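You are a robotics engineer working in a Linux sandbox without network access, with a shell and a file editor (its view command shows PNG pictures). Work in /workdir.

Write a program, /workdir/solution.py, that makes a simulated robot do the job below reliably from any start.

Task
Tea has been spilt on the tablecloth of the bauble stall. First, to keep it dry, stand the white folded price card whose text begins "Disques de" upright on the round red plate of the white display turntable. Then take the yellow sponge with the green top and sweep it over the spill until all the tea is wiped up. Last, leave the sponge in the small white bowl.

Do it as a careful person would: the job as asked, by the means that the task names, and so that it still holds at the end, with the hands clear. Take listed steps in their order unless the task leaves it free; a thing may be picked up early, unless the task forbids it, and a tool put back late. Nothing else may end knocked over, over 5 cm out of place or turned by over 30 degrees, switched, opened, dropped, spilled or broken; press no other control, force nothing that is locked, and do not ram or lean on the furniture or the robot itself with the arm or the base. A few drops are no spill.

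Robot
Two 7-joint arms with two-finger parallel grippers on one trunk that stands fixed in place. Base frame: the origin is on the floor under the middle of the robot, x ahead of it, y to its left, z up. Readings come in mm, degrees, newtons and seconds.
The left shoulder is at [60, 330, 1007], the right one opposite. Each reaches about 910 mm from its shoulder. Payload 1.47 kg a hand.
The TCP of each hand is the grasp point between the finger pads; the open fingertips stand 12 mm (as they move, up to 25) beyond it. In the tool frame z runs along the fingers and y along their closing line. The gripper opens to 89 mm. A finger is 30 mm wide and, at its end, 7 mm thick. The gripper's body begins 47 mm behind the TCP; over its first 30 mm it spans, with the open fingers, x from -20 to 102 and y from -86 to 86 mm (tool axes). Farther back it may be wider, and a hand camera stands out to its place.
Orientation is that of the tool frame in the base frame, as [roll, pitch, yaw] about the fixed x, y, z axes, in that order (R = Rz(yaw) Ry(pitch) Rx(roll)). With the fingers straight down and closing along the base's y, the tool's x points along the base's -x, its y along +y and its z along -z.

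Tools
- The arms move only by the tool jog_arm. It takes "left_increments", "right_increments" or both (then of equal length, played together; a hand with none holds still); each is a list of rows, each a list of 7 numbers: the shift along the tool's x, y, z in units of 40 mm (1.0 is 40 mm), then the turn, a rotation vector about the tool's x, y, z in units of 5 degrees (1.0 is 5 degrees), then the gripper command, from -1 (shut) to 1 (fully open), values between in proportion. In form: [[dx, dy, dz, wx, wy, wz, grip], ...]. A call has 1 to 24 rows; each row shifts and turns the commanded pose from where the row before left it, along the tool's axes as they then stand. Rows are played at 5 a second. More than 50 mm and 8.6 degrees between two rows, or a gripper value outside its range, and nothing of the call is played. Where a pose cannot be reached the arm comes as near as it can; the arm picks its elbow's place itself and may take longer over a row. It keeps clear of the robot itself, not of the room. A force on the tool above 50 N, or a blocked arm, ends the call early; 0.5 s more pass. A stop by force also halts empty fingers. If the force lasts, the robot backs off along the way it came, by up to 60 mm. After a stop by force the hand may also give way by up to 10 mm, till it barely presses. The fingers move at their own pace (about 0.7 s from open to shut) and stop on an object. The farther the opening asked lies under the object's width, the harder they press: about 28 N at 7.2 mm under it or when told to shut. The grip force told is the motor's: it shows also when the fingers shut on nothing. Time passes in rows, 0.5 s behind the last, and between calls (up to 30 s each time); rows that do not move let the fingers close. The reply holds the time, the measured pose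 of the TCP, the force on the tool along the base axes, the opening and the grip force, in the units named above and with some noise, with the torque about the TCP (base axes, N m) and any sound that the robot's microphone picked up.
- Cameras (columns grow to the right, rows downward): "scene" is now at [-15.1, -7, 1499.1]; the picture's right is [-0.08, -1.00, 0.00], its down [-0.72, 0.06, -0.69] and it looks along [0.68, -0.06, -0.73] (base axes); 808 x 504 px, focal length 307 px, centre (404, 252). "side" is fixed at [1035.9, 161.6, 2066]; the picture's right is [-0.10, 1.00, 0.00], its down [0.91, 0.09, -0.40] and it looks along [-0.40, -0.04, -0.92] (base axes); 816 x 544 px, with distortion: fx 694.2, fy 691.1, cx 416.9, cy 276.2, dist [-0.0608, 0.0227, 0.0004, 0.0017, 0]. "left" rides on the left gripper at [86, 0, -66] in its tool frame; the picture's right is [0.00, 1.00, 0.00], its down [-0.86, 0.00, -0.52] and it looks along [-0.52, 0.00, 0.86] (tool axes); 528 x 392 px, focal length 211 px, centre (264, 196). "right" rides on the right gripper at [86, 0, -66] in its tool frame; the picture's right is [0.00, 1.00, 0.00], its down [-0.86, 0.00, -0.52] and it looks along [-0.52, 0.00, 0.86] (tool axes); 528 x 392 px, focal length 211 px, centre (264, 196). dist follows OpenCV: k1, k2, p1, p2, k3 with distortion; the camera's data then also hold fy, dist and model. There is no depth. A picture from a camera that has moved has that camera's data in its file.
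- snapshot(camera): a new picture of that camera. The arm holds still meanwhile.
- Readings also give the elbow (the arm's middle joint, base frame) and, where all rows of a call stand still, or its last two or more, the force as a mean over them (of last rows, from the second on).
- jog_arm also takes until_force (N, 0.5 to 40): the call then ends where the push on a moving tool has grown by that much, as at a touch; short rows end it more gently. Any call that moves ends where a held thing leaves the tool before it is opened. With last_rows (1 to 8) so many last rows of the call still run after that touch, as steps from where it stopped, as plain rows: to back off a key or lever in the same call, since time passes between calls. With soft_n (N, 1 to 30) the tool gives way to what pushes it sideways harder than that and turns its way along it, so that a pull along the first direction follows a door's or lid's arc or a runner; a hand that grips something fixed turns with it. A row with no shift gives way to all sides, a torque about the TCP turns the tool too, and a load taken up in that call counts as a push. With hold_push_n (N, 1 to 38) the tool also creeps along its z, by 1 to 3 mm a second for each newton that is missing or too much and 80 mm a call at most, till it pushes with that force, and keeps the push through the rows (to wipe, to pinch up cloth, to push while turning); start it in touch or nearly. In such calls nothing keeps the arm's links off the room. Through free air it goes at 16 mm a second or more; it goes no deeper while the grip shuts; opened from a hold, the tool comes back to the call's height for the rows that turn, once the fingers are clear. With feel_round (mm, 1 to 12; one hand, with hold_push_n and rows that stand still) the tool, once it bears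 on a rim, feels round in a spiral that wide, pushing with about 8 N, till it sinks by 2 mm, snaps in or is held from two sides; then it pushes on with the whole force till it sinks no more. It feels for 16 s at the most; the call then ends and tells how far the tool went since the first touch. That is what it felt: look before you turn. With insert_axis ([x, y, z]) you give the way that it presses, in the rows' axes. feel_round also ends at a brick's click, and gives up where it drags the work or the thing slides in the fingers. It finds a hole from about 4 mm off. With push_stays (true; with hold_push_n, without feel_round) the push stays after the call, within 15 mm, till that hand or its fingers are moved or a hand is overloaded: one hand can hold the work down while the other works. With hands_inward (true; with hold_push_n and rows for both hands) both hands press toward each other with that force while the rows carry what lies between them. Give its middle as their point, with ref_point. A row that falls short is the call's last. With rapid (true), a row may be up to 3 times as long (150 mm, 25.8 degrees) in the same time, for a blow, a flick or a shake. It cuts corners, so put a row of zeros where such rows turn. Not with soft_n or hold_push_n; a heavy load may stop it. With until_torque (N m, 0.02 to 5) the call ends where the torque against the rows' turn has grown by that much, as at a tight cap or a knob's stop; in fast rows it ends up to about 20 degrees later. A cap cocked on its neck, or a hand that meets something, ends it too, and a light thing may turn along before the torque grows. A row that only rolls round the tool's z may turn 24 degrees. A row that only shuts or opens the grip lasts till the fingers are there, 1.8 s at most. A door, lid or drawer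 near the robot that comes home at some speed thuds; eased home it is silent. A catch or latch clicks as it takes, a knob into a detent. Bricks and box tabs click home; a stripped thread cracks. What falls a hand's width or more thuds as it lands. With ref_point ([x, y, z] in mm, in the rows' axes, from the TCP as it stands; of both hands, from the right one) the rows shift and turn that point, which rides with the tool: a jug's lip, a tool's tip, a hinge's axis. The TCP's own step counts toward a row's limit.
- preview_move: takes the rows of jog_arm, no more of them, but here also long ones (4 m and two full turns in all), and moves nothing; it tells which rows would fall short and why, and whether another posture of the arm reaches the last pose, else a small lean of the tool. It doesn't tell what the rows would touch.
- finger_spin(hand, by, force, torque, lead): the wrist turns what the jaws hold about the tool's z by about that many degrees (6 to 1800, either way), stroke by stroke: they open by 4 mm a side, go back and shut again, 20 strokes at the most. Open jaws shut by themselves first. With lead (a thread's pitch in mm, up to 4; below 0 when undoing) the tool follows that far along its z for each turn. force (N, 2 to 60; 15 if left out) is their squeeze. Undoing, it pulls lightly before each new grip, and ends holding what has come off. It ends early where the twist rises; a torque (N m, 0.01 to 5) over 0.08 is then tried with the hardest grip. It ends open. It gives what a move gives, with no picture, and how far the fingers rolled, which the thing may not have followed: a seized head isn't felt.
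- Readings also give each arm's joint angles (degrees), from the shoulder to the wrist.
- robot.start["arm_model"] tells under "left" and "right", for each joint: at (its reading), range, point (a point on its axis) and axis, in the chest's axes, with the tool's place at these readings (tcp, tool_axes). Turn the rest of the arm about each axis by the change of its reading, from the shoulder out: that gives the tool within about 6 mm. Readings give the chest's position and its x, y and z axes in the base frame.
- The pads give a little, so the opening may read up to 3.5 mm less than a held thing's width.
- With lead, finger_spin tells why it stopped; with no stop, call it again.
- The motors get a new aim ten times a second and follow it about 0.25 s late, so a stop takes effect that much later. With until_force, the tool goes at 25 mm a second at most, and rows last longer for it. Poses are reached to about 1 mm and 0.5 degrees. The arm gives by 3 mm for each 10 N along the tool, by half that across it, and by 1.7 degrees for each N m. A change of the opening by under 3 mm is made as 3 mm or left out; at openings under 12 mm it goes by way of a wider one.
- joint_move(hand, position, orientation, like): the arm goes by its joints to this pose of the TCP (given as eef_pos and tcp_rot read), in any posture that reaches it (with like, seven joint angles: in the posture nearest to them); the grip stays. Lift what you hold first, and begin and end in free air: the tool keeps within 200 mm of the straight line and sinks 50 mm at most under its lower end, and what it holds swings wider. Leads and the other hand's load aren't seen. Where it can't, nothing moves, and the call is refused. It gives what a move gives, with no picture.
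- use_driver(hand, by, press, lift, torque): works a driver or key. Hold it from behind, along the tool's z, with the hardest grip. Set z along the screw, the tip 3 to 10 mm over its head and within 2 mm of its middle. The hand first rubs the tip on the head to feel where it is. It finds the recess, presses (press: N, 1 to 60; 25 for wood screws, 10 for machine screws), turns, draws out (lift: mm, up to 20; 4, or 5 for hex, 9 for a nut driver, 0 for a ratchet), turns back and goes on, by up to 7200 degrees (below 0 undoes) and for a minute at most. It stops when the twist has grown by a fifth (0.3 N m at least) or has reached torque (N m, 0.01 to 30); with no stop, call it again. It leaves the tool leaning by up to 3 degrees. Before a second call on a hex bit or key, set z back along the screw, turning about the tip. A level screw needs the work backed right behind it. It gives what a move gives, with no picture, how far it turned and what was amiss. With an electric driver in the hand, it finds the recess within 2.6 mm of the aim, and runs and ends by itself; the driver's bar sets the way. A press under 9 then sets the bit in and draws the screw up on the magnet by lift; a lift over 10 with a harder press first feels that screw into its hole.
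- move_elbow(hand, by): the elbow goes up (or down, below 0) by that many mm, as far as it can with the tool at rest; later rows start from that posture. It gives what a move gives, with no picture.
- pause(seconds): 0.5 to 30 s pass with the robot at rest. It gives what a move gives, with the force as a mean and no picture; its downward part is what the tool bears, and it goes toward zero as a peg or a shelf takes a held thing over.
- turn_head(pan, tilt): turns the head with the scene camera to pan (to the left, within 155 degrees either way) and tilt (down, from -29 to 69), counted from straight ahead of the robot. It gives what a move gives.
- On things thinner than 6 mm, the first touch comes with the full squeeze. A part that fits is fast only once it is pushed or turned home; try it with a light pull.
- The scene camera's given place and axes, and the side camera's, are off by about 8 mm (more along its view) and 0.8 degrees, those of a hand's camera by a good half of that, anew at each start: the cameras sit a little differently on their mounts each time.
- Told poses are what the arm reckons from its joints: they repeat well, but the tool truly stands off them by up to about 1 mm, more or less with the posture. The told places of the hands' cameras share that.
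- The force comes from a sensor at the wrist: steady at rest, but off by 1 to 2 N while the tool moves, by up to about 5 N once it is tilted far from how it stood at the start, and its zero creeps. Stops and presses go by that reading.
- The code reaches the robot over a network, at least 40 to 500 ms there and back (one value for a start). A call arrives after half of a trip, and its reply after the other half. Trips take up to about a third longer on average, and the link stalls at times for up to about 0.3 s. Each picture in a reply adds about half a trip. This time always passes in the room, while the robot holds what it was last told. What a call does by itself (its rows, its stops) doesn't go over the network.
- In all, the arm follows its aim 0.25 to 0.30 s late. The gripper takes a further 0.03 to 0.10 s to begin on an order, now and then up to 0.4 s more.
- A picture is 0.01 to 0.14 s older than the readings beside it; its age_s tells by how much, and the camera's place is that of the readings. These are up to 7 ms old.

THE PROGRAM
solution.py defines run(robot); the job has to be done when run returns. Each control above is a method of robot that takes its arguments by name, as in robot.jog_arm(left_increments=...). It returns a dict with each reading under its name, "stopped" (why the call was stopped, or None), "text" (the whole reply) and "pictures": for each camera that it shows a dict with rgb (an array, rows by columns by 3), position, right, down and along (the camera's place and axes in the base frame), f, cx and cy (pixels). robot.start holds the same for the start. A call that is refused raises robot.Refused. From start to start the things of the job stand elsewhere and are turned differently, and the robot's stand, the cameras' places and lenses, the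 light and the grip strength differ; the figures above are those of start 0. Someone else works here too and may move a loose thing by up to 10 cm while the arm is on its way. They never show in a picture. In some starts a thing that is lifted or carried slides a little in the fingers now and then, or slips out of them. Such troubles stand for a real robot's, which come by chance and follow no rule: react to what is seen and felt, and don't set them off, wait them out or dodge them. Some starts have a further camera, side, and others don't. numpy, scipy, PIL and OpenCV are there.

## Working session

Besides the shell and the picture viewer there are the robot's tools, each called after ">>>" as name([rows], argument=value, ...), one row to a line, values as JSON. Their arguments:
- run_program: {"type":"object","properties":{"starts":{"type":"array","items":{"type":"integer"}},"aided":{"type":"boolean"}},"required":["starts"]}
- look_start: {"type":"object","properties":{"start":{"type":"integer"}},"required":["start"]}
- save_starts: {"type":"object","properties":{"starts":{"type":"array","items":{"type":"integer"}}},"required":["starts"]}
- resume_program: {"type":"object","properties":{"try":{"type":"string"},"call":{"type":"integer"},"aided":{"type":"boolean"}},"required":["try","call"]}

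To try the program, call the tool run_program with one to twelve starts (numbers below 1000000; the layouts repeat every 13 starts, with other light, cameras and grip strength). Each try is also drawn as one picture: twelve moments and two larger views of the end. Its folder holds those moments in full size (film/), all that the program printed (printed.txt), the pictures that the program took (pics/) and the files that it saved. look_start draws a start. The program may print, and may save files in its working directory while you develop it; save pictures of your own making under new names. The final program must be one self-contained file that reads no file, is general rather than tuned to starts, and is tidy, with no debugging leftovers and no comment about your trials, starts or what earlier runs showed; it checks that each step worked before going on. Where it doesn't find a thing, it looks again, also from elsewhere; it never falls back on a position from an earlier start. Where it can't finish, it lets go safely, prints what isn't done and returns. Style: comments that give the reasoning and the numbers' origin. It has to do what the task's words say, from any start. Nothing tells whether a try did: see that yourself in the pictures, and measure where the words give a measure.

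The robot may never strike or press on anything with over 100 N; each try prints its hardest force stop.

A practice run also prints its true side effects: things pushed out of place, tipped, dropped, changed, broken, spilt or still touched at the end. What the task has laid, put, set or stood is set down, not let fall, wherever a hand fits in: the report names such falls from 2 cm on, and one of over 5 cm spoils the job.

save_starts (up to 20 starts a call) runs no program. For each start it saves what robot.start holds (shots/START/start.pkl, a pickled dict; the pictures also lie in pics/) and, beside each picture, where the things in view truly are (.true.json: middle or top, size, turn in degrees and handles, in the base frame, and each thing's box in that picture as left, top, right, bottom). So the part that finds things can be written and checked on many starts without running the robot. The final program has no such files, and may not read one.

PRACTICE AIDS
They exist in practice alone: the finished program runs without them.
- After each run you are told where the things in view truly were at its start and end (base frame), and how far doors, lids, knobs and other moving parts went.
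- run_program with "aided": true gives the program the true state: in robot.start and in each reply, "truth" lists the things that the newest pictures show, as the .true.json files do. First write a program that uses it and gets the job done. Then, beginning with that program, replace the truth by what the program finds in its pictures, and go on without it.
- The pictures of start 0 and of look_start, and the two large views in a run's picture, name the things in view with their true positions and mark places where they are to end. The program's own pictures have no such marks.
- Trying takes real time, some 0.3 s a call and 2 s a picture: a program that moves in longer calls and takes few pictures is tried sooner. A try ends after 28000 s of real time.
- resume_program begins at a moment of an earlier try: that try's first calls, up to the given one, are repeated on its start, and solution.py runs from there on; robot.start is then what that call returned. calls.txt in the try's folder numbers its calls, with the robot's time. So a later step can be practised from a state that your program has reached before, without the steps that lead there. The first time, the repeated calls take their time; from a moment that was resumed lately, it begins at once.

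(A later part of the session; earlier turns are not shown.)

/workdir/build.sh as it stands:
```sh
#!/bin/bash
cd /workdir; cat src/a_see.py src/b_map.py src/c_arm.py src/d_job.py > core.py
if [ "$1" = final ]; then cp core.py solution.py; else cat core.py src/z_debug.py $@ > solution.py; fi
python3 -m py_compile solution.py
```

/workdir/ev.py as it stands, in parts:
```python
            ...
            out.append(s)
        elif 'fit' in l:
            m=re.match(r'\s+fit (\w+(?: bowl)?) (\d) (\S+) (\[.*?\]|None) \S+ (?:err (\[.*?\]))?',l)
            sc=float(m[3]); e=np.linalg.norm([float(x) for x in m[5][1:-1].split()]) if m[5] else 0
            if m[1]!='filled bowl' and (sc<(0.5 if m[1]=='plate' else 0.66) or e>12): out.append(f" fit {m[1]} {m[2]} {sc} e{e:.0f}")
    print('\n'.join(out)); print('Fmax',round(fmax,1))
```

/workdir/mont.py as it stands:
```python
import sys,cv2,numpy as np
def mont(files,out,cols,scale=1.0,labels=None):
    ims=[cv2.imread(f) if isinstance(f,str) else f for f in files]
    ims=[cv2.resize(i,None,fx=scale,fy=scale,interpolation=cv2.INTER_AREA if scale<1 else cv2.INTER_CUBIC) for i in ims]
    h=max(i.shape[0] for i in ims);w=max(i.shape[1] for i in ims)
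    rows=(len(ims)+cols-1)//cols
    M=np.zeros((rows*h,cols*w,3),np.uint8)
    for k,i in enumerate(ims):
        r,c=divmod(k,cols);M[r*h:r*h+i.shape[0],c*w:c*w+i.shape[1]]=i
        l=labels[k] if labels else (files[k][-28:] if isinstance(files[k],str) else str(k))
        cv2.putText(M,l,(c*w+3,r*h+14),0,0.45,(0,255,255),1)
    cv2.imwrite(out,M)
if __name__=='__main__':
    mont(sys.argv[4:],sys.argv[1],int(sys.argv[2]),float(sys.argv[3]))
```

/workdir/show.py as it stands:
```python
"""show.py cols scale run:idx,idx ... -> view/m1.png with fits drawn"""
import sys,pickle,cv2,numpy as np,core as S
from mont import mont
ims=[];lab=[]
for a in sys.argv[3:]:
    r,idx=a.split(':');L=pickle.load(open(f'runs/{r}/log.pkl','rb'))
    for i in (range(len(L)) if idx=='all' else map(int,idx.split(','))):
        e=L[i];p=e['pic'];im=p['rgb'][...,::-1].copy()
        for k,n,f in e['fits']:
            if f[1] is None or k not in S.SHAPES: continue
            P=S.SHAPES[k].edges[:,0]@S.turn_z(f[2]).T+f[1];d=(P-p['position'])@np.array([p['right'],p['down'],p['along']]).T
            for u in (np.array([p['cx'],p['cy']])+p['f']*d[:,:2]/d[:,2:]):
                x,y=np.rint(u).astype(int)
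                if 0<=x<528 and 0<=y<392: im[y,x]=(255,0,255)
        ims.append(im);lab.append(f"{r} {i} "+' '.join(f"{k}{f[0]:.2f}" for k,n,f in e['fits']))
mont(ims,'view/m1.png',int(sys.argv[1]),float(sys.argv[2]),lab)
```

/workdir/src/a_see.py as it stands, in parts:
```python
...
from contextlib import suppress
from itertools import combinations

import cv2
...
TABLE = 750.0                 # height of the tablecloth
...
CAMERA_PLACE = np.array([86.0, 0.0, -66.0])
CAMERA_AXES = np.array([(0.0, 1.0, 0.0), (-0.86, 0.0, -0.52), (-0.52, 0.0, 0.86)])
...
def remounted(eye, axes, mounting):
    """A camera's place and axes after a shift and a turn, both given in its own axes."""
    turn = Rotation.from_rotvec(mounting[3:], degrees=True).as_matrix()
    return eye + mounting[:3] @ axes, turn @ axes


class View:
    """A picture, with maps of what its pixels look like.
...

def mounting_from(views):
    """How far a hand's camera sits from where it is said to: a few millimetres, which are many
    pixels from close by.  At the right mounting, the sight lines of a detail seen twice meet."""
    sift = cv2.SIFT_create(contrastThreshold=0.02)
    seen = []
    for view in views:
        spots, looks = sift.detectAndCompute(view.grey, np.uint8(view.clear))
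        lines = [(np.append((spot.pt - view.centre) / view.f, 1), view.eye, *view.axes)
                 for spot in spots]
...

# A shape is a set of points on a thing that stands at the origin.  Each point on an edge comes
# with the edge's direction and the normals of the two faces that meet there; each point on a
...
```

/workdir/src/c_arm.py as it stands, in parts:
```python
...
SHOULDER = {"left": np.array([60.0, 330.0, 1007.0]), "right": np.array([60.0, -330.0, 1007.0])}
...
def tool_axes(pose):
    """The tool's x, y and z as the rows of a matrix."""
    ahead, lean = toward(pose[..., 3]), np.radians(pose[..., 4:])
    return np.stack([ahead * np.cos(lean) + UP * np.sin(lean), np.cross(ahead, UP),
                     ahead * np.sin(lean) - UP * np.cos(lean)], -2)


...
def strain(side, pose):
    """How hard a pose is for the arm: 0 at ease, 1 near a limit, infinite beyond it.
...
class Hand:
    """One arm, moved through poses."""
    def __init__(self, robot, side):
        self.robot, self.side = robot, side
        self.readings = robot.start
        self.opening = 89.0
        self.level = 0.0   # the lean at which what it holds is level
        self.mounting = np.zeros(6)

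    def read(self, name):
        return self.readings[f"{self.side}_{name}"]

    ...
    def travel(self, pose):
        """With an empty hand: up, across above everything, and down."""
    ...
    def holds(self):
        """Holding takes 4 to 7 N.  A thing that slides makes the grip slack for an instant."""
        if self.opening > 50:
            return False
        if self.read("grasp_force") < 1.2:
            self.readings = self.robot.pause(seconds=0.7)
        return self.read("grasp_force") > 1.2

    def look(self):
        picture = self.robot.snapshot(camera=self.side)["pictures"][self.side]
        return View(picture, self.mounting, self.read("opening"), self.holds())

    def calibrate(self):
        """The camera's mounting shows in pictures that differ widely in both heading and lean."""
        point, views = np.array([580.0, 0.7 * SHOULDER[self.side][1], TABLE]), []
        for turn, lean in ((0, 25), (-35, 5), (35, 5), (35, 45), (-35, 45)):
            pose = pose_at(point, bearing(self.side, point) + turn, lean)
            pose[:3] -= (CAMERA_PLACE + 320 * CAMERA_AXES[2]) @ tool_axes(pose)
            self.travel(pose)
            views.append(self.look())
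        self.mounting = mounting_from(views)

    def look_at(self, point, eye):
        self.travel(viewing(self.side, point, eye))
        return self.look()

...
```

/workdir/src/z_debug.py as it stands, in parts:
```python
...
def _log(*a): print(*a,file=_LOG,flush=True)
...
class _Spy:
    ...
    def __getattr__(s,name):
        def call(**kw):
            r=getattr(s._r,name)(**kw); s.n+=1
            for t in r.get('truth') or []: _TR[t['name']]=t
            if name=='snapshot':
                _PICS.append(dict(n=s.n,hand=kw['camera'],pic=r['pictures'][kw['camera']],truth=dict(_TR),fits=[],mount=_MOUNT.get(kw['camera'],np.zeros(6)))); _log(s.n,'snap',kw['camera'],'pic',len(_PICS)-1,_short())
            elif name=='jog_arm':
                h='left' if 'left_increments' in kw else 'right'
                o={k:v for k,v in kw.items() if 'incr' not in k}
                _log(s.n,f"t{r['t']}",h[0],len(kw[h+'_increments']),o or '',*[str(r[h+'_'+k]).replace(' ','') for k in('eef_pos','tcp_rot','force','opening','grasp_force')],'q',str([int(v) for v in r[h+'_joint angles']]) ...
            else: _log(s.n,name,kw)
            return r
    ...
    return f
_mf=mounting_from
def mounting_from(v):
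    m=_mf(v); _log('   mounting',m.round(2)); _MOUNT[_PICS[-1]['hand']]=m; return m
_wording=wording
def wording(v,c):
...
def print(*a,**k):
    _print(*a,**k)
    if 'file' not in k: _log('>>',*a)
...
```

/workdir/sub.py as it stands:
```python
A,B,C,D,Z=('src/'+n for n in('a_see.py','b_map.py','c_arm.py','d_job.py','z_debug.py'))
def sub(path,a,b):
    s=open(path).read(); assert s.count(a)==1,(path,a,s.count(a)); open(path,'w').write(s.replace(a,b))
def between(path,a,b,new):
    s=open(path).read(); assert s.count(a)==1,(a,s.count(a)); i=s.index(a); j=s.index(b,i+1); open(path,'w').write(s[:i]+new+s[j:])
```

>>> run_program(starts=[18,19,20,22], aided=true)

```text
start 18: the program ran to its end; ended at 454 s after 309 calls; force stops 0; side effects: sponge was laid on the spill, not wiped over it; picture: runs/020_start18/film.png
truly, at the start (base frame, mm): christmas disc price card middle [617.0, -298.0, 787.0], turned -56.0 degrees; turntable top [561.0, 309.0, 796.0], turned 44.0 degrees; sponge middle [594.0, -43.0, 766.0]; weighing bowl middle [580.0, 106.0, 774.0], turned -8.0 degrees; turntable plate middle [561.0, 309.0, 792.0], turned to 0.0 degrees (shut 0.0, open 360.0); display turntable middle [561.0, 309.0, 768.0], turned 44.0 degrees; turntable switch middle [613.0, 245.0, 767.0], slid to 0.0 (shut 0.0, open 14.0); acrylic disc middle [567.0, -453.0, 751.0], turned -60.0 degrees; acrylic disc middle [644.0, -387.0, 751.0], turned -52.0 degrees; bauble middle [741.0, -147.0, 814.0], turned -27.0 degrees; wooden peg middle [463.0, -513.0, 746.0], turned -90.0 degrees; bauble cap middle [757.0, -115.0, 823.0], turned -27.0 degrees; bauble middle [753.0, -323.0, 790.0], turned -33.0 degrees
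truly, at the end (base frame, mm): christmas disc price card middle [653.0, -66.0, 810.0], turned 78.0 degrees; turntable top [561.0, 309.0, 796.0], turned 44.0 degrees; sponge middle [594.0, -43.0, 766.0]; weighing bowl middle [580.0, 106.0, 774.0], turned -8.0 degrees; bauble cap middle [757.0, -115.0, 823.0], turned -27.0 degrees; bauble middle [741.0, -147.0, 814.0], turned -27.0 degrees; bauble middle [749.0, -30.0, 786.0], turned -25.0 degrees; bauble cap middle [764.0, 1.0, 795.0], turned -25.0 degrees; bauble cap middle [788.0, -223.0, 794.0], turned -32.0 degrees; bauble middle [841.0, -145.0, 801.0], turned -32.0 degrees; bauble middle [770.0, -253.0, 787.0], turned -32.0 degrees; bauble cap middle [860.0, -115.0, 810.0], turned -32.0 degrees; bauble middle [857.0, -57.0, 788.0], turned -51.0 degrees; bauble cap middle [773.0, -293.0, 797.0], turned -33.0 degrees; bauble cap middle [885.0, -66.0, 809.0], turned -51.0 degrees; bauble middle [753.0, -323.0, 790.0], turned -33.0 degrees
truly, parts that move: turntable plate turns from 0 (shut) to 360 (open) degrees: 0 at the start, 0 to 0 on the way, 0 at the end; turntable switch slides from 0 (shut) to 14 (open) mm: 0 at the start, 0 to 0 on the way, 0 at the end
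Looking again: stopped in row 14 (right hand): the held thing left the tool; the commanded pose is now the mea
Looking again: stopped in row 22 (right hand): the held thing left the tool; the commanded pose is now the mea
Looking again: the right arm fell short
Looking again: the right arm fell short
Looking again: the right arm fell short
Looking again: the right arm fell short
Looking again: the right arm fell short
Looking again: the right arm fell short
Looking again: the right arm fell short
Looking again: the right arm fell short
Looking again: the right arm fell short
Looking again: the right arm fell short
Looking again: the right arm fell short
Looking again: the right arm fell short
Looking again: the right arm fell short
Stopped: too many mishaps with the card. Not done: stand the card on the turntable; wipe up the tea; leave the sponge in the bowl; see that the card still stands.

start 19: the program ran to its end; ended at 307 s after 141 calls; force stops 0; side effects: none; picture: runs/020_start19/film.png
truly, at the start (base frame, mm): christmas disc price card middle [464.0, -216.0, 787.0], turned 70.0 degrees; turntable top [567.0, 522.0, 796.0], turned -43.0 degrees; sponge middle [506.0, 37.0, 766.0]; weighing bowl middle [516.0, 170.0, 774.0], turned -91.0 degrees; bauble middle [691.0, -47.0, 814.0], turned -27.0 degrees; bauble cap middle [707.0, -15.0, 823.0], turned -27.0 degrees; acrylic disc middle [594.0, -287.0, 751.0], turned -52.0 degrees; bauble middle [720.0, -153.0, 787.0], turned -32.0 degrees; bauble middle [703.0, -223.0, 790.0], turned -33.0 degrees; bauble cap middle [723.0, -193.0, 797.0], turned -33.0 degrees; bauble cap middle [738.0, -123.0, 794.0], turned -32.0 degrees; acrylic disc middle [517.0, -353.0, 751.0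], turned -60.0 degrees; turntable switch middle [506.0, 467.0, 767.0], slid to 0.0 (shut 0.0, open 14.0); bauble middle [699.0, 70.0, 786.0], turned -25.0 degrees; bauble cap middle [726.0, -273.0, 795.0], turned -36.0 degrees; bauble middle [704.0, -303.0, 789.0], turned -36.0 degrees
truly, at the end (base frame, mm): christmas disc price card middle [562.0, 506.0, 833.0], turned 102.0 degrees; turntable top [567.0, 522.0, 796.0], turned -43.0 degrees; sponge middle [523.0, 181.0, 800.0]; weighing bowl middle [515.0, 170.0, 774.0], turned -90.0 degrees; turntable plate middle [567.0, 522.0, 792.0], turned to 0.0 degrees (shut 0.0, open 360.0); display turntable middle [567.0, 522.0, 768.0], turned -43.0 degrees; turntable switch middle [506.0, 467.0, 767.0], slid to 0.0 (shut 0.0, open 14.0); bauble cap middle [593.0, -580.0, 830.0], turned -56.0 degrees; eighteen euro price card middle [485.0, -548.0, 753.0], turned -86.0 degrees; bauble middle [579.0, -572.0, 797.0], turned -56.0 degrees; wooden peg middle [413.0, -413.0, 746.0], turned -90.0 degrees; bauble cap middle [592.0, -695.0, 831.0], turned -64.0 degrees; acrylic disc middle [550.0, -456.0, 751.0], turned -70.0 degrees; speckled card stand middle [589.0, -560.0, 761.0], turned -89.0 degrees; bauble middle [580.0, -689.0, 797.0], turned -64.0 degrees; acrylic disc middle [517.0, -353.0, 751.0], turned -60.0 degrees
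truly, parts that move: turntable switch slides from 0 (shut) to 14 (open) mm: 0 at the start, 0 to 0 on the way, 0 at the end; turntable plate turns from 0 (shut) to 360 (open) degrees: 0 at the start, 0 to 0 on the way, 0 at the end
Looking again: stopped in row 11 (left hand): the held thing left the tool; the commanded pose is now the meas
Looking again: stopped in row 8 (left hand): the held thing left the tool; the commanded pose is now the measu
Looking again: stopped in row 24 (left hand): the held thing left the tool; the commanded pose is now the meas
tea left 0
Done.

start 20: the program ran to its end; ended at 247 s after 112 calls; force stops 0; side effects: sponge was laid on the spill, not wiped over it; picture: runs/020_start20/film.png
truly, at the start (base frame, mm): christmas disc price card middle [554.0, -313.0, 787.0], turned 74.0 degrees; turntable top [632.0, 407.0, 796.0], turned -145.0 degrees; sponge middle [621.0, -41.0, 766.0]; weighing bowl middle [555.0, 166.0, 774.0], turned -93.0 degrees; bauble middle [741.0, -147.0, 814.0], turned -27.0 degrees; turntable plate middle [632.0, 407.0, 792.0], turned to 0.0 degrees (shut 0.0, open 360.0); bauble cap middle [757.0, -115.0, 823.0], turned -27.0 degrees; display turntable middle [632.0, 407.0, 768.0], turned -145.0 degrees; turntable switch middle [591.0, 478.0, 767.0], slid to 0.0 (shut 0.0, open 14.0); acrylic disc middle [644.0, -387.0, 751.0], turned -52.0 degrees; bauble middle [749.0, -30.0, 786.0], turned -25.0 degrees; bauble middle [770.0, -253.0, 787.0], turned -32.0 degrees; acrylic disc middle [567.0, -453.0, 751.0], turned -60.0 degrees; bauble cap middle [788.0, -223.0, 794.0], turned -32.0 degrees; bauble middle [753.0, -323.0, 790.0], turned -33.0 degrees; bauble cap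 middle [773.0, -293.0, 797.0], turned -33.0 degrees
truly, at the end (base frame, mm): christmas disc price card middle [554.0, -313.0, 787.0], turned 74.0 degrees; turntable top [632.0, 407.0, 796.0], turned -145.0 degrees; sponge middle [621.0, -41.0, 766.0]; weighing bowl middle [555.0, 166.0, 774.0], turned -93.0 degrees; turntable plate middle [632.0, 407.0, 792.0], turned to 0.0 degrees (shut 0.0, open 360.0); display turntable middle [632.0, 407.0, 768.0], turned -145.0 degrees; turntable switch middle [591.0, 478.0, 767.0], slid to 0.0 (shut 0.0, open 14.0); wooden peg middle [463.0, -513.0, 746.0], turned -90.0 degrees; eighteen euro price card middle [535.0, -648.0, 753.0], turned -86.0 degrees; acrylic disc middle [567.0, -453.0, 751.0], turned -60.0 degrees; acrylic disc middle [600.0, -556.0, 751.0], turned -70.0 degrees; bauble cap middle [643.0, -680.0, 830.0], turned -56.0 degrees; bauble middle [629.0, -672.0, 797.0], turned -56.0 degrees; speckled card stand middle [639.0, -660.0, 761.0], turned -89.0 degrees; bauble cap middle [764.0, 1.0, 795.0], turned -25.0 degrees; acrylic disc middle [669.0, -491.0, 751.0], turned -62.0 degrees
truly, parts that move: turntable plate turns from 0 (shut) to 360 (open) degrees: 0 at the start, 0 to 0 on the way, 0 at the end; turntable switch slides from 0 (shut) to 14 (open) mm: 0 at the start, 0 to 0 on the way, 0 at the end; cash box key turns from 0 (shut) to 90 (open) degrees: 0 at the start, 0 to 0 on the way, 0 at the end
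Stopped: not found: card. Not done: stand the card on the turntable; wipe up the tea; leave the sponge in the bowl; see that the card still stands.

start 22: the program ran to its end; ended at 212 s after 96 calls; force stops 0; side effects: sponge was laid on the spill, not wiped over it; picture: runs/020_start22/film.png
truly, at the start (base frame, mm): christmas disc price card middle [527.0, -251.0, 787.0], turned -81.0 degrees; turntable top [560.0, 397.0, 796.0], turned -85.0 degrees; sponge middle [618.0, -11.0, 766.0]; weighing bowl middle [720.0, 179.0, 774.0], turned -38.0 degrees; turntable plate middle [560.0, 397.0, 792.0], turned to 0.0 degrees (shut 0.0, open 360.0); turntable switch middle [478.0, 397.0, 767.0], slid to 0.0 (shut 0.0, open 14.0); display turntable middle [560.0, 397.0, 768.0], turned -85.0 degrees; bauble middle [741.0, -97.0, 814.0], turned -27.0 degrees; bauble cap middle [757.0, -65.0, 823.0], turned -27.0 degrees; acrylic disc middle [644.0, -337.0, 751.0], turned -52.0 degrees; bauble cap middle [764.0, 51.0, 795.0], turned -25.0 degrees; bauble middle [749.0, 20.0, 786.0], turned -25.0 degrees; acrylic disc middle [567.0, -403.0, 751.0], turned -60.0 degrees; bauble middle [770.0, -203.0, 787.0], turned -32.0 degrees; bauble cap middle [788.0, -173.0, 794.0], turned -32.0 degrees; bauble middle [753.0, -273.0, 790.0], turned -33.0 degrees
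truly, at the end (base frame, mm): christmas disc price card middle [527.0, -251.0, 787.0], turned -81.0 degrees; turntable top [560.0, 397.0, 796.0], turned -85.0 degrees; sponge middle [618.0, -11.0, 766.0]; weighing bowl middle [720.0, 179.0, 774.0], turned -38.0 degrees; acrylic disc middle [644.0, -337.0, 751.0], turned -52.0 degrees; acrylic disc middle [567.0, -403.0, 751.0], turned -60.0 degrees; bauble middle [753.0, -273.0, 790.0], turned -33.0 degrees; bauble cap middle [773.0, -243.0, 797.0], turned -33.0 degrees; bauble middle [741.0, -97.0, 814.0], turned -27.0 degrees; bauble middle [770.0, -203.0, 787.0], turned -32.0 degrees; bauble middle [754.0, -353.0, 789.0], turned -36.0 degrees; bauble cap middle [788.0, -173.0, 794.0], turned -32.0 degrees; bauble cap middle [776.0, -323.0, 795.0], turned -36.0 degrees; bauble cap middle [757.0, -65.0, 823.0], turned -27.0 degrees; acrylic disc middle [669.0, -441.0, 751.0], turned -62.0 degrees; bauble middle [818.0, -247.0, 787.0], turned -87.0 degrees
truly, parts that move: turntable plate turns from 0 (shut) to 360 (open) degrees: 0 at the start, 0 to 0 on the way, 0 at the end; turntable switch slides from 0 (shut) to 14 (open) mm: 0 at the start, 0 to 0 on the way, 0 at the end; cash box key turns from 0 (shut) to 90 (open) degrees: 0 at the start, 0 to 0 on the way, 0 at the end; cash box lid turns from 0 (shut) to 105 (open) degrees: -0 at the start, -0 to -0 on the way, -0 at the end
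Stopped: not found: card. Not done: stand the card on the turntable; wipe up the tea; leave the sponge in the bowl; see that the card still stands.
```

```bash
cd /workdir; grep -E 'fit|words|mount' runs/020_start20/moves.txt | head -24 | cut -c1-130; grep -E 'fit|words|mount' runs/020_start22/moves.txt | head -12| cut -c1-130; python3 ev.py 020_start18 020_start19 | awk '!s[$0]++' | cut -c1-150 | head -70
```

```text
   mounting [  0.82  -2.67 -13.67  -0.12   0.24  -0.09]
   mounting [ -0.64   1.35 -20.35  -0.03   0.08   0.1 ]
   fit plate 4 0.83 [640.  419.5 750. ] 0.0 err [ 8.  12.5] 0.1s
   fit sponge 4 0.68 [626.5 -37.5 750. ] 162.2 err [5.5 3.5] 0.4s
   fit bowl 4 0.84 [556.5 167.5 750. ] 0.0 err [1.5 1.5] 0.4s
   fit card 4 0.61 [ 554. -322.  750.] 68.5 err [ 0. -9.] -5.5 6.3s
   fit card 2 0.63 [ 557. -311.  750.] 75.2 err [3. 2.] 1.2 0.6s
   words 0.23
   words 0.35
   fit card 4 0.55 [891.  381.5 750. ] 148.5 err [337.  694.5] 74.5 6.4s
   fit card 4 0.54 [504.5 152.5 750. ] 74.8 err [-49.5 465.5] 0.8 6.1s
   fit card 2 0.43 [604.  185.5 750. ] 100.0 err [ 50.  498.5] 26.0 0.2s
   fit card 4 0.50 [ 569.  -454.5  750. ] 11.5 err [  15.  -141.5] -62.5 4.8s
   fit card 4 0.58 [ 862.5 -596.   750. ] 96.2 err [ 308.5 -283. ] 22.2 5.9s
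   fit card 4 0.57 [503.  124.5 750. ] 95.2 err [-51.  437.5] 21.2 5.9s
   fit card 2 0.41 [608.5 149.  750. ] 36.8 err [ 54.5 462. ] -37.2 0.2s
   fit card 4 0.55 [502.5 188.  750. ] 93.0 err [-51.5 501. ] 19.0 5.2s
   fit card 2 0.41 [530. 119. 750.] 142.2 err [-24. 432.] 68.2 0.2s
   fit card 4 0.53 [ 561.  -315.5  750. ] 89.2 err [ 7.  -2.5] 15.2 4.8s
   fit card 4 0.71 [ 557. -334.  750.] 73.0 err [  3. -21.] -1.0 3.1s
   fit card 2 0.66 [ 555.5 -310.5  750. ] 72.2 err [1.5 2.5] -1.8 0.4s
   words 0.3
   words 0.31
   fit card 2 0.66 [ 557. -312.  750.] 76.0 err [3. 1.] 2.0 0.4s
   mounting [  1.64   1.64 -20.77  -0.25  -0.04  -0.1 ]
   mounting [-0.6  -4.61  3.73 -0.22 -0.14 -0.12]
   fit plate 4 1.03 [562.5 396.5 750. ] 0.0 err [ 2.5 -0.5] 0.1s
   fit sponge 4 0.83 [622.  -4. 750.] 29.2 err [4. 7.] 0.4s
   fit bowl 4 1.03 [719.  180.5 750. ] 0.0 err [-1.   1.5] 0.4s
   fit card 4 0.68 [ 528.5 -242.5  750. ] 102.2 err [1.5 8.5] 3.2 6.2s
   fit card 2 0.72 [ 527.5 -251.5  750. ] 100.0 err [ 0.5 -0.5] 1.0 0.4s
   words 0.32
   words 0.28
   fit card 4 0.51 [503. 569. 750.] 95.2 err [-24. 820.] -3.8 5.9s
   fit card 2 0.48 [587.  485.5 750. ] 158.5 err [ 60.  736.5] 59.5 0.2s
   fit card 4 0.50 [ 605.  -523.5  750. ] 22.2 err [  78.  -272.5] -76.8 5.8s
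== 020_start18Traceback (most recent call last):
  File "/workdir/ev.py", line 20, in <module>
    sc=float(m[3]); e=np.linalg.norm([float(x) for x in m[5][1:-1].split()]) if m[5] else 0
             ~^^^
TypeError: 'NoneType' object is not subscriptable
```

```bash
cd /workdir; export OMP_NUM_THREADS=1 OPENBLAS_NUM_THREADS=1; cat > t19.py <<'E'
import numpy as np,core as S,itertools
from scipy.optimize import least_squares
np.set_printoptions(precision=2,suppress=True,linewidth=150)
rng=np.random.default_rng(0)
def trial(design):
    m=rng.normal(size=6)*[3,3,7,.3,.3,.3]
    pts=np.c_[rng.uniform(500,950,120),rng.uniform(-100,550,120),rng.uniform(750,820,120)]
    V=[]
    for x,y,z,h,l in design:
        pose=np.array([x,y,z,h,l],float); ax=S.tool_axes(pose); told=S.CAMERA_AXES@ax; eye=pose[:3]+S.CAMERA_PLACE@ax
        e,a=S.remounted(eye,told,m); e,a=S.remounted(e,a,rng.normal(size=6)*[.4,.4,.4,.03,.03,.03])
        d=(pts-e)@a.T; u=d/d[:,2:]; ok=(abs(u[:,0])<1.2)&(u[:,1]>-.9)&(u[:,1]<.2)&(d[:,2]>0)
        u[:,:2]+=rng.normal(size=(len(u),2))*.3/211
        V.append((ok,np.stack([u,np.tile(eye,(len(u),1)),*[np.tile(t,(len(u),1)) for t in told]],1),told[2]))
    P=np.concatenate([np.stack([a[1],b[1]],1)[a[0]&b[0]&(rng.random(len(pts))<(.6 if a[2]@b[2]>.85 else .25))] for a,b in itertools.combinations(V,2)])
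    def misses(mm):
        eyes,axes=S.remounted(P[:,:,1],P[:,:,2:],mm); L=np.einsum("nki,nkij->nkj",P[:,:,0],axes); ac=np.cross(eyes[:,1:]-eyes[:,:1],L)
        return 211*(ac[:,0]*L[:,1]).sum(1)/np.linalg.norm(ac,axis=(1,2))
    return least_squares(lambda x:np.r_[misses(x),.3*x/[3,3,7,.3,.3,.3]],np.zeros(6)).x-m
D={'a':[(520,130,980,0,10),(520,330,980,0,10),(520,330,980,0,50),(520,130,980,0,50),(520,230,980,45,30),(520,230,980,-45,30)],
'b':[(520,130,980,-35,15),(520,330,980,-35,50),(520,330,980,35,15),(520,130,980,35,50)],
'c':[(520,130,940,-35,15),(520,330,1040,-35,50),(520,330,940,35,15),(520,130,1040,35,50),(520,230,990,0,30)],
'd':[(540,130,1040,-35,15),(540,330,940,-35,50),(540,330,1040,35,15),(540,130,940,35,50),(520,230,990,0,30)],
'e':[(540,130,1040,-35,15),(540,330,940,-35,15),(540,330,1040,35,50),(540,130,940,35,50),(520,230,990,0,30)],
'f':[(540,130,1040,-35,15),(540,130,940,35,15),(540,130,1040,35,50),(540,330,940,35,50),(540,330,1040,-35,50),(540,330,940,-35,15)],
'g':[(560,150,1040,-40,10),(560,150,930,40,10),(560,230,990,0,30),(560,310,1040,40,50),(560,310,930,-40,50),(560,310,1040,0,10),(560,150,930,0,50)],
}
for k,d in D.items(): print(k,np.sqrt(np.mean([trial(d)**2 for _ in range(30)],0)))
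E
python3 t19.py
```

```text
a [0.45 3.16 1.35 0.65 0.07 0.14]
b [0.63 2.63 2.45 0.54 0.06 0.22]
c [0.81 4.19 1.1  0.64 0.05 0.27]
d [1.04 1.93 4.27 0.46 0.13 0.14]
e [3.05 1.67 8.31 0.29 0.39 0.35]
f [0.59 1.26 1.86 0.32 0.14 0.16]
g [0.71 1.16 2.4  0.31 0.09 0.15]
```

```bash
cd /workdir; export OMP_NUM_THREADS=1 OPENBLAS_NUM_THREADS=1; sed -i '/^D={/,$d' t19.py; cat > t20.py <<'E'
from t19 import *
import t19,time
def score(d,n=10):
    t19.rng=np.random.default_rng(1); E=np.array([trial(d) for _ in range(n)])
    # displacement of a point 220 mm along the view and 70 to the side
    p=np.array([70,-40,220]); e=E[:,:3]-np.cross(np.radians(E[:,3:]),p)*1
    e2=E[:,:3]-np.cross(np.radians(E[:,3:]),[0,40,110])
    return np.sqrt((e**2).sum(1).mean()/2+(e2**2).sum(1).mean()/2),np.sqrt((E**2).mean(0))
r=np.random.default_rng(2)
opts=[(480,540,600),(100,230,360),(930,1050),(-60,-30,0,30,60),(5,25,45)]
def ok(v):
    p=np.array(v,float); w=p[:3]-247*S.tool_axes(p)[2]-S.SHOULDER['left']
    return S.strain('left',p)<1.0 and np.linalg.norm(w)>310
def rv():
    while 1:
        v=tuple(int(r.choice(o)) for o in opts)
        if ok(v): return v
t=time.time()
for rep in range(3):
    d=[rv() for _ in range(6)]; s=score(d)[0]; t=time.time()
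    while time.time()-t<80:
        e=list(d); e[r.integers(6)]=rv()
        if len({v[:3] for v in e})<6: continue
        q=score(e)[0]
        if q<s: d,s=e,q
    print(sorted(d),s,score(d,60))
E
python3 t20.py
```

```text
[(480, 360, 930, 60, 25), (540, 100, 930, 60, 5), (540, 230, 1050, 60, 5), (540, 360, 930, -60, 5), (600, 100, 930, -30, 45), (600, 360, 1050, -60, 45)] 0.6544537632085378 (np.float64(1.3058218985226835), array([0.65, 0.76, 1.02, 0.15, 0.15, 0.14]))
[(480, 100, 1050, -60, 45), (480, 230, 1050, 60, 45), (540, 230, 930, 30, 25), (540, 360, 1050, 60, 25), (600, 230, 1050, 30, 5), (600, 360, 1050, -60, 25)] 0.7974389140673465 (np.float64(1.38062311469334), array([0.59, 0.87, 1.07, 0.15, 0.09, 0.13]))
[(480, 100, 930, 30, 45), (480, 360, 1050, -30, 45), (480, 360, 1050, 0, 45), (480, 360, 1050, 30, 25), (540, 230, 930, 0, 45), (600, 230, 1050, -60, 5)] 3.4704919522620385 (np.float64(3.47272315415095), array([1.55, 1.3 , 3.08, 0.25, 0.18, 0.2 ]))
```

```bash
cd /workdir; export OMP_NUM_THREADS=1 OPENBLAS_NUM_THREADS=1; sed -i '/^r=np.random/,$d' t20.py; cat > t21.py <<'E'
from t20 import *
import itertools
res=[]
for H in(60,):
  for flip,zs,mid in itertools.product((1,-1),((930,1050),(1050,930)),([],[(560,230,990,0,25)],[(580,230,1050,0,5),(560,230,930,0,45)],[(580,230,930,0,5),(560,230,1050,0,45)])):
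    d=[(550,100,zs[0],flip*H,5),(550,100,zs[1],-flip*H,45),(550,360,zs[0],-flip*H,5),(550,360,zs[1],flip*H,45)]+mid
    res.append((score(d,30)[0],d))
for s,d in sorted(res)[:6]: print(round(s,2),d)
d=[(550,y,z,h,l) for y,z,h,l in((100,930,60,5),(100,1050,60,45),(230,990,0,25),(360,930,60,45),(360,1050,-60,5),(360,930,-60,45),(100,930,-60,5))]
print(score(d,40))
d=[(550,y,z,h,l) for y,z,h,l in((100,930,60,45),(100,1050,60,5),(360,1050,60,45),(360,930,60,5),(360,930,-60,45),(360,1050,-60,5),(100,1050,-60,45),(100,930,-60,5))]
print(score(d,40))
d=[(550,y,z,h,l) for y,z,h,l in((100,930,60,5),(230,1050,60,5),(360,930,60,45),(360,930,-60,5),(230,1050,-60,45),(100,930,-60,45))]
print(score(d,40))
E
python3 t21.py
```

```text
1.36 [(550, 100, 930, -60, 5), (550, 100, 1050, 60, 45), (550, 360, 930, 60, 5), (550, 360, 1050, -60, 45), (580, 230, 930, 0, 5), (560, 230, 1050, 0, 45)]
1.61 [(550, 100, 930, 60, 5), (550, 100, 1050, -60, 45), (550, 360, 930, -60, 5), (550, 360, 1050, 60, 45)]
1.65 [(550, 100, 930, -60, 5), (550, 100, 1050, 60, 45), (550, 360, 930, 60, 5), (550, 360, 1050, -60, 45), (560, 230, 990, 0, 25)]
1.72 [(550, 100, 930, 60, 5), (550, 100, 1050, -60, 45), (550, 360, 930, -60, 5), (550, 360, 1050, 60, 45), (560, 230, 990, 0, 25)]
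1.74 [(550, 100, 930, 60, 5), (550, 100, 1050, -60, 45), (550, 360, 930, -60, 5), (550, 360, 1050, 60, 45), (580, 230, 930, 0, 5), (560, 230, 1050, 0, 45)]
1.77 [(550, 100, 930, -60, 5), (550, 100, 1050, 60, 45), (550, 360, 930, 60, 5), (550, 360, 1050, -60, 45), (580, 230, 1050, 0, 5), (560, 230, 930, 0, 45)]
(np.float64(2.4717563118404766), array([0.66, 0.76, 2.39, 0.18, 0.1 , 0.11]))
(np.float64(2.3217081164039963), array([0.4 , 0.91, 2.26, 0.25, 0.05, 0.07]))
(np.float64(1.641960397407719), array([0.64, 0.73, 1.46, 0.21, 0.1 , 0.15]))
```

```bash
cd /workdir; python3 - <<'E'
from sub import *
between(A,'def mounting_from(views):','# A shape is a set','''class Mounting:
    """How far a hand's camera sits from where it is said to: a few millimetres, which are many
    pixels from close by.  At the right error, the sight lines of a detail seen twice meet."""

    USUAL = np.array([3, 3, 7, 0.3, 0.3, 0.3])   # shift and turn; most of it is along the view

    def __init__(self):
        self.error = np.zeros(6)
        self.seen = []    # of each picture: the eye, the details' sight lines and their looks
        self.pairs = []

    def learn(self, picture):
        view = View(picture, np.zeros(6), 89, True)
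        sift = cv2.SIFT_create(contrastThreshold=0.02)
        spots, looks = sift.detectAndCompute(view.grey, np.uint8(view.clear))
        if len(spots) < 2 or len(self.seen) == 20:   # more pictures add nothing
            return
        lines = [(np.append((spot.pt - view.centre) / view.f, 1), view.eye, *view.axes)
                 for spot in spots]
        for eye, old_lines, old_looks in self.seen:
            if np.linalg.norm(eye - view.eye) > 30:
                self.pairs += [(lines[best.queryIdx], old_lines[best.trainIdx])
                               for best, second in cv2.BFMatcher().knnMatch(looks, old_looks, k=2)
                               if best.distance < 0.75 * second.distance]
        self.seen.append((view.eye, lines, looks))
        pairs = np.reshape(self.pairs, (-1, 2, 5, 3))
        for pixels in (12, 4, 1.5):   # false pairs are dropped as the true ones draw together
            good = pairs[abs(view.f * self.misses(self.error, pairs)) < pixels]
            self.error = least_squares(
                lambda error: np.append(view.f * self.misses(error, good), 0.3 * error / self.USUAL),
                self.error, loss="soft_l1", f_scale=pixels / 4).x

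    @staticmethod
    def misses(error, pairs):
        """By what angle the two sight lines of each pair miss each other."""
        eyes, axes = remounted(pairs[:, :, 1], pairs[:, :, 2:], error)
        lines = np.einsum("nki,nkij->nkj", pairs[:, :, 0], axes)
        across = np.cross(eyes[:, 1:] - eyes[:, :1], lines)
        return (across[:, 0] * lines[:, 1]).sum(1) / np.linalg.norm(across, axis=(1, 2))


''')
sub(A,"from itertools import combinations\n","")
sub(C,"self.mounting = np.zeros(6)","self.mounting = Mounting()")
sub(C,'''        return View(picture, self.mounting, self.read("opening"), self.holds())''','''        full = self.holds()
        if not full:
            self.mounting.learn(picture)
        return View(picture, self.mounting.error, self.read("opening"), full)''')
between(C,'    def calibrate(self):','    def look_at(','''    def calibrate(self):
        """The camera's mounting shows best in pictures that differ in place, heading and lean."""
        out = 1 if self.side == "left" else -1
        for y, height, heading, lean in ((100, 180, 60, 5), (360, 300, 60, 45), (230, 240, 0, 25),
                                         (100, 300, -60, 45), (360, 180, -60, 5)):
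            self.travel(np.array([550.0, out * y, TABLE + height, out * heading, lean]))
            self.look()

''')
between(Z,'_mf=mounting_from','_wording=wording','''_look=Hand.look
def _lk(s):
    v=_look(s); _PICS[-1]['mount']=s.mounting.error.copy(); _log('   mounting',s.side,len(s.mounting.seen),len(s.mounting.pairs),s.mounting.error.round(2)); return v
Hand.look=_lk
''')
sub(Z,",mount=_MOUNT.get(kw['camera'],np.zeros(6))","")
s=open('ev.py').read().replace("(\\w+(?: bowl)?)","(\\w+(?: bowl| card)?)").replace("m[1]!='filled bowl'","m[1] not in('filled bowl','lying card')").replace("elif 'fit' in l:","elif ' fit ' in l:")
open('ev.py','w').write(s)
E
./build.sh; python3 ev.py 020_start18 | awk '!s[$0]++' | cut -c1-150 | head -30;  python3 ev.py 020_start19 | cut -c1-150
```

```text
== 020_start18
 w0.83 w0.32
 plan card right [616 -298 817 -56 40] None
50r [ 584 -230  832] F1 o16.0 LEFT c[586,-227,787]y0.0t0 s[594,-43,766] 
>> ht hand): the held thing left the tool; the c
 plan card right [586 -228 817 1 40] None
 fit card 1 0.64 e2
66r [665 -35 864] F0 o15.6 LEFT c[653,-66,810]y78.0t20 s[594,-43,766] 
 fit card 2 0.57 e2
 fit card 2 0.44 e119
 fit card 2 0.49 e107
 fit card 4 0.55 e4
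93r [534 -50 862] F1 o62.4    [-149, -14, 176, 122, -148, 3, 151]
>> Looking again: the right arm fell short
 fit card 2 0.61 e5
105r [532 -44 863] F1 o62.4    [-148, -14, 176, 121, -146, 3, 149]
 fit card 2 0.6 e5
117r [533 -42 862] F1 o62.4    [-144, -15, 172, 120, -147, 2, 151]
 fit card 2 0.6 e1 w0.39 w0.6
 plan card left [654 -66 817 -104 25] None
 fit card 1 0.51 e9
 fit card 2 0.58 e13
 fit card 2 0.44 e18
 fit card 2 0.53 e133
 fit card 2 0.42 e111
 fit card 2 0.48 e137
 fit card 4 0.55 e3
158r [532 -52 862] F1 o62.4    [-148, -14, 176, 122, -153, 4, 156]
 fit card 2 0.6 e6
170r [532 -44 862] F1 o62.4    [-148, -14, 176, 121, -147, 3, 150]
== 020_start19
 w0.27 w0.66
 plan card left [466 -216 816 -110 15] None
 fit card 1 0.63 e6
 plan card left [522 -264 817 -110 35] None
55l [528 -70 834] F1 o14.7 LEFT c[520,-129,787]y90.0t0 s[506,37,766] 
>> t hand): the held thing left the tool; the co
 plan card left [522 -129 814 -90 5] None
75l [572  11 861] F0 o14.4 LEFT c[530,-70,787]y71.0t0 s[506,37,766] 
>>  hand): the held thing left the tool; the com
 plan card left [530 -76 813 -110 0] None
91l [564 500 875] F0 o14.7 LEFT c[562,506,833]y102.0t0 s[506,37,766] 
>> t hand): the held thing left the tool; the co
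 plan sponge right [527 49 786 28 10] None
>> tea left 0
 plan sponge right [525 49 786 30 10] None
 fit bowl 1 0.62 e4
 fit sponge 2 0.57 e15
>> Done.
Fmax 4.0
```

```bash
cd /workdir; export OMP_NUM_THREADS=1 OPENBLAS_NUM_THREADS=1; grep snap runs/020_start18/moves.txt | sed -n '11,26p' | cut -c1-60; python3 show.py 3 1 020_start18:10,12,13,21,22,23
```

```text
28 snap left pic 10 c[617,-298,787]y-56.0t0 s[594,-43,766] b
30 snap left pic 11 c[617,-298,787]y-56.0t0 s[594,-43,766] b
34 snap right pic 12 c[617,-298,787]y-56.0t0 s[594,-43,766] 
36 snap right pic 13 c[617,-298,787]y-56.0t0 s[594,-43,766] 
38 snap right pic 14 c[617,-298,787]y-56.0t0 s[594,-43,766] 
41 snap right pic 15 c[617,-298,787]y-56.0t0 s[594,-43,766] 
44 snap right pic 16 c[617,-298,787]y-56.0t0 s[594,-43,766] 
56 snap right pic 17 c[586,-227,787]y1.0t0 s[594,-43,766] b[
58 snap right pic 18 c[586,-227,787]y1.0t0 s[594,-43,766] b[
60 snap right pic 19 c[586,-227,787]y1.0t0 s[594,-43,766] b[
72 snap right pic 20 c[653,-66,810]y78.0t19 s[594,-43,766] b
74 snap right pic 21 c[653,-66,810]y78.0t19 s[594,-43,766] b
76 snap right pic 22 c[653,-66,810]y78.0t19 s[594,-43,766] b
79 snap right pic 23 c[653,-66,810]y78.0t19 s[594,-43,766] b
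84 snap left pic 24 c[653,-66,810]y78.0t19 s[594,-43,766] b[
86 snap left pic 25 c[653,-66,810]y78.0t19 s[594,-43,766] b[
```

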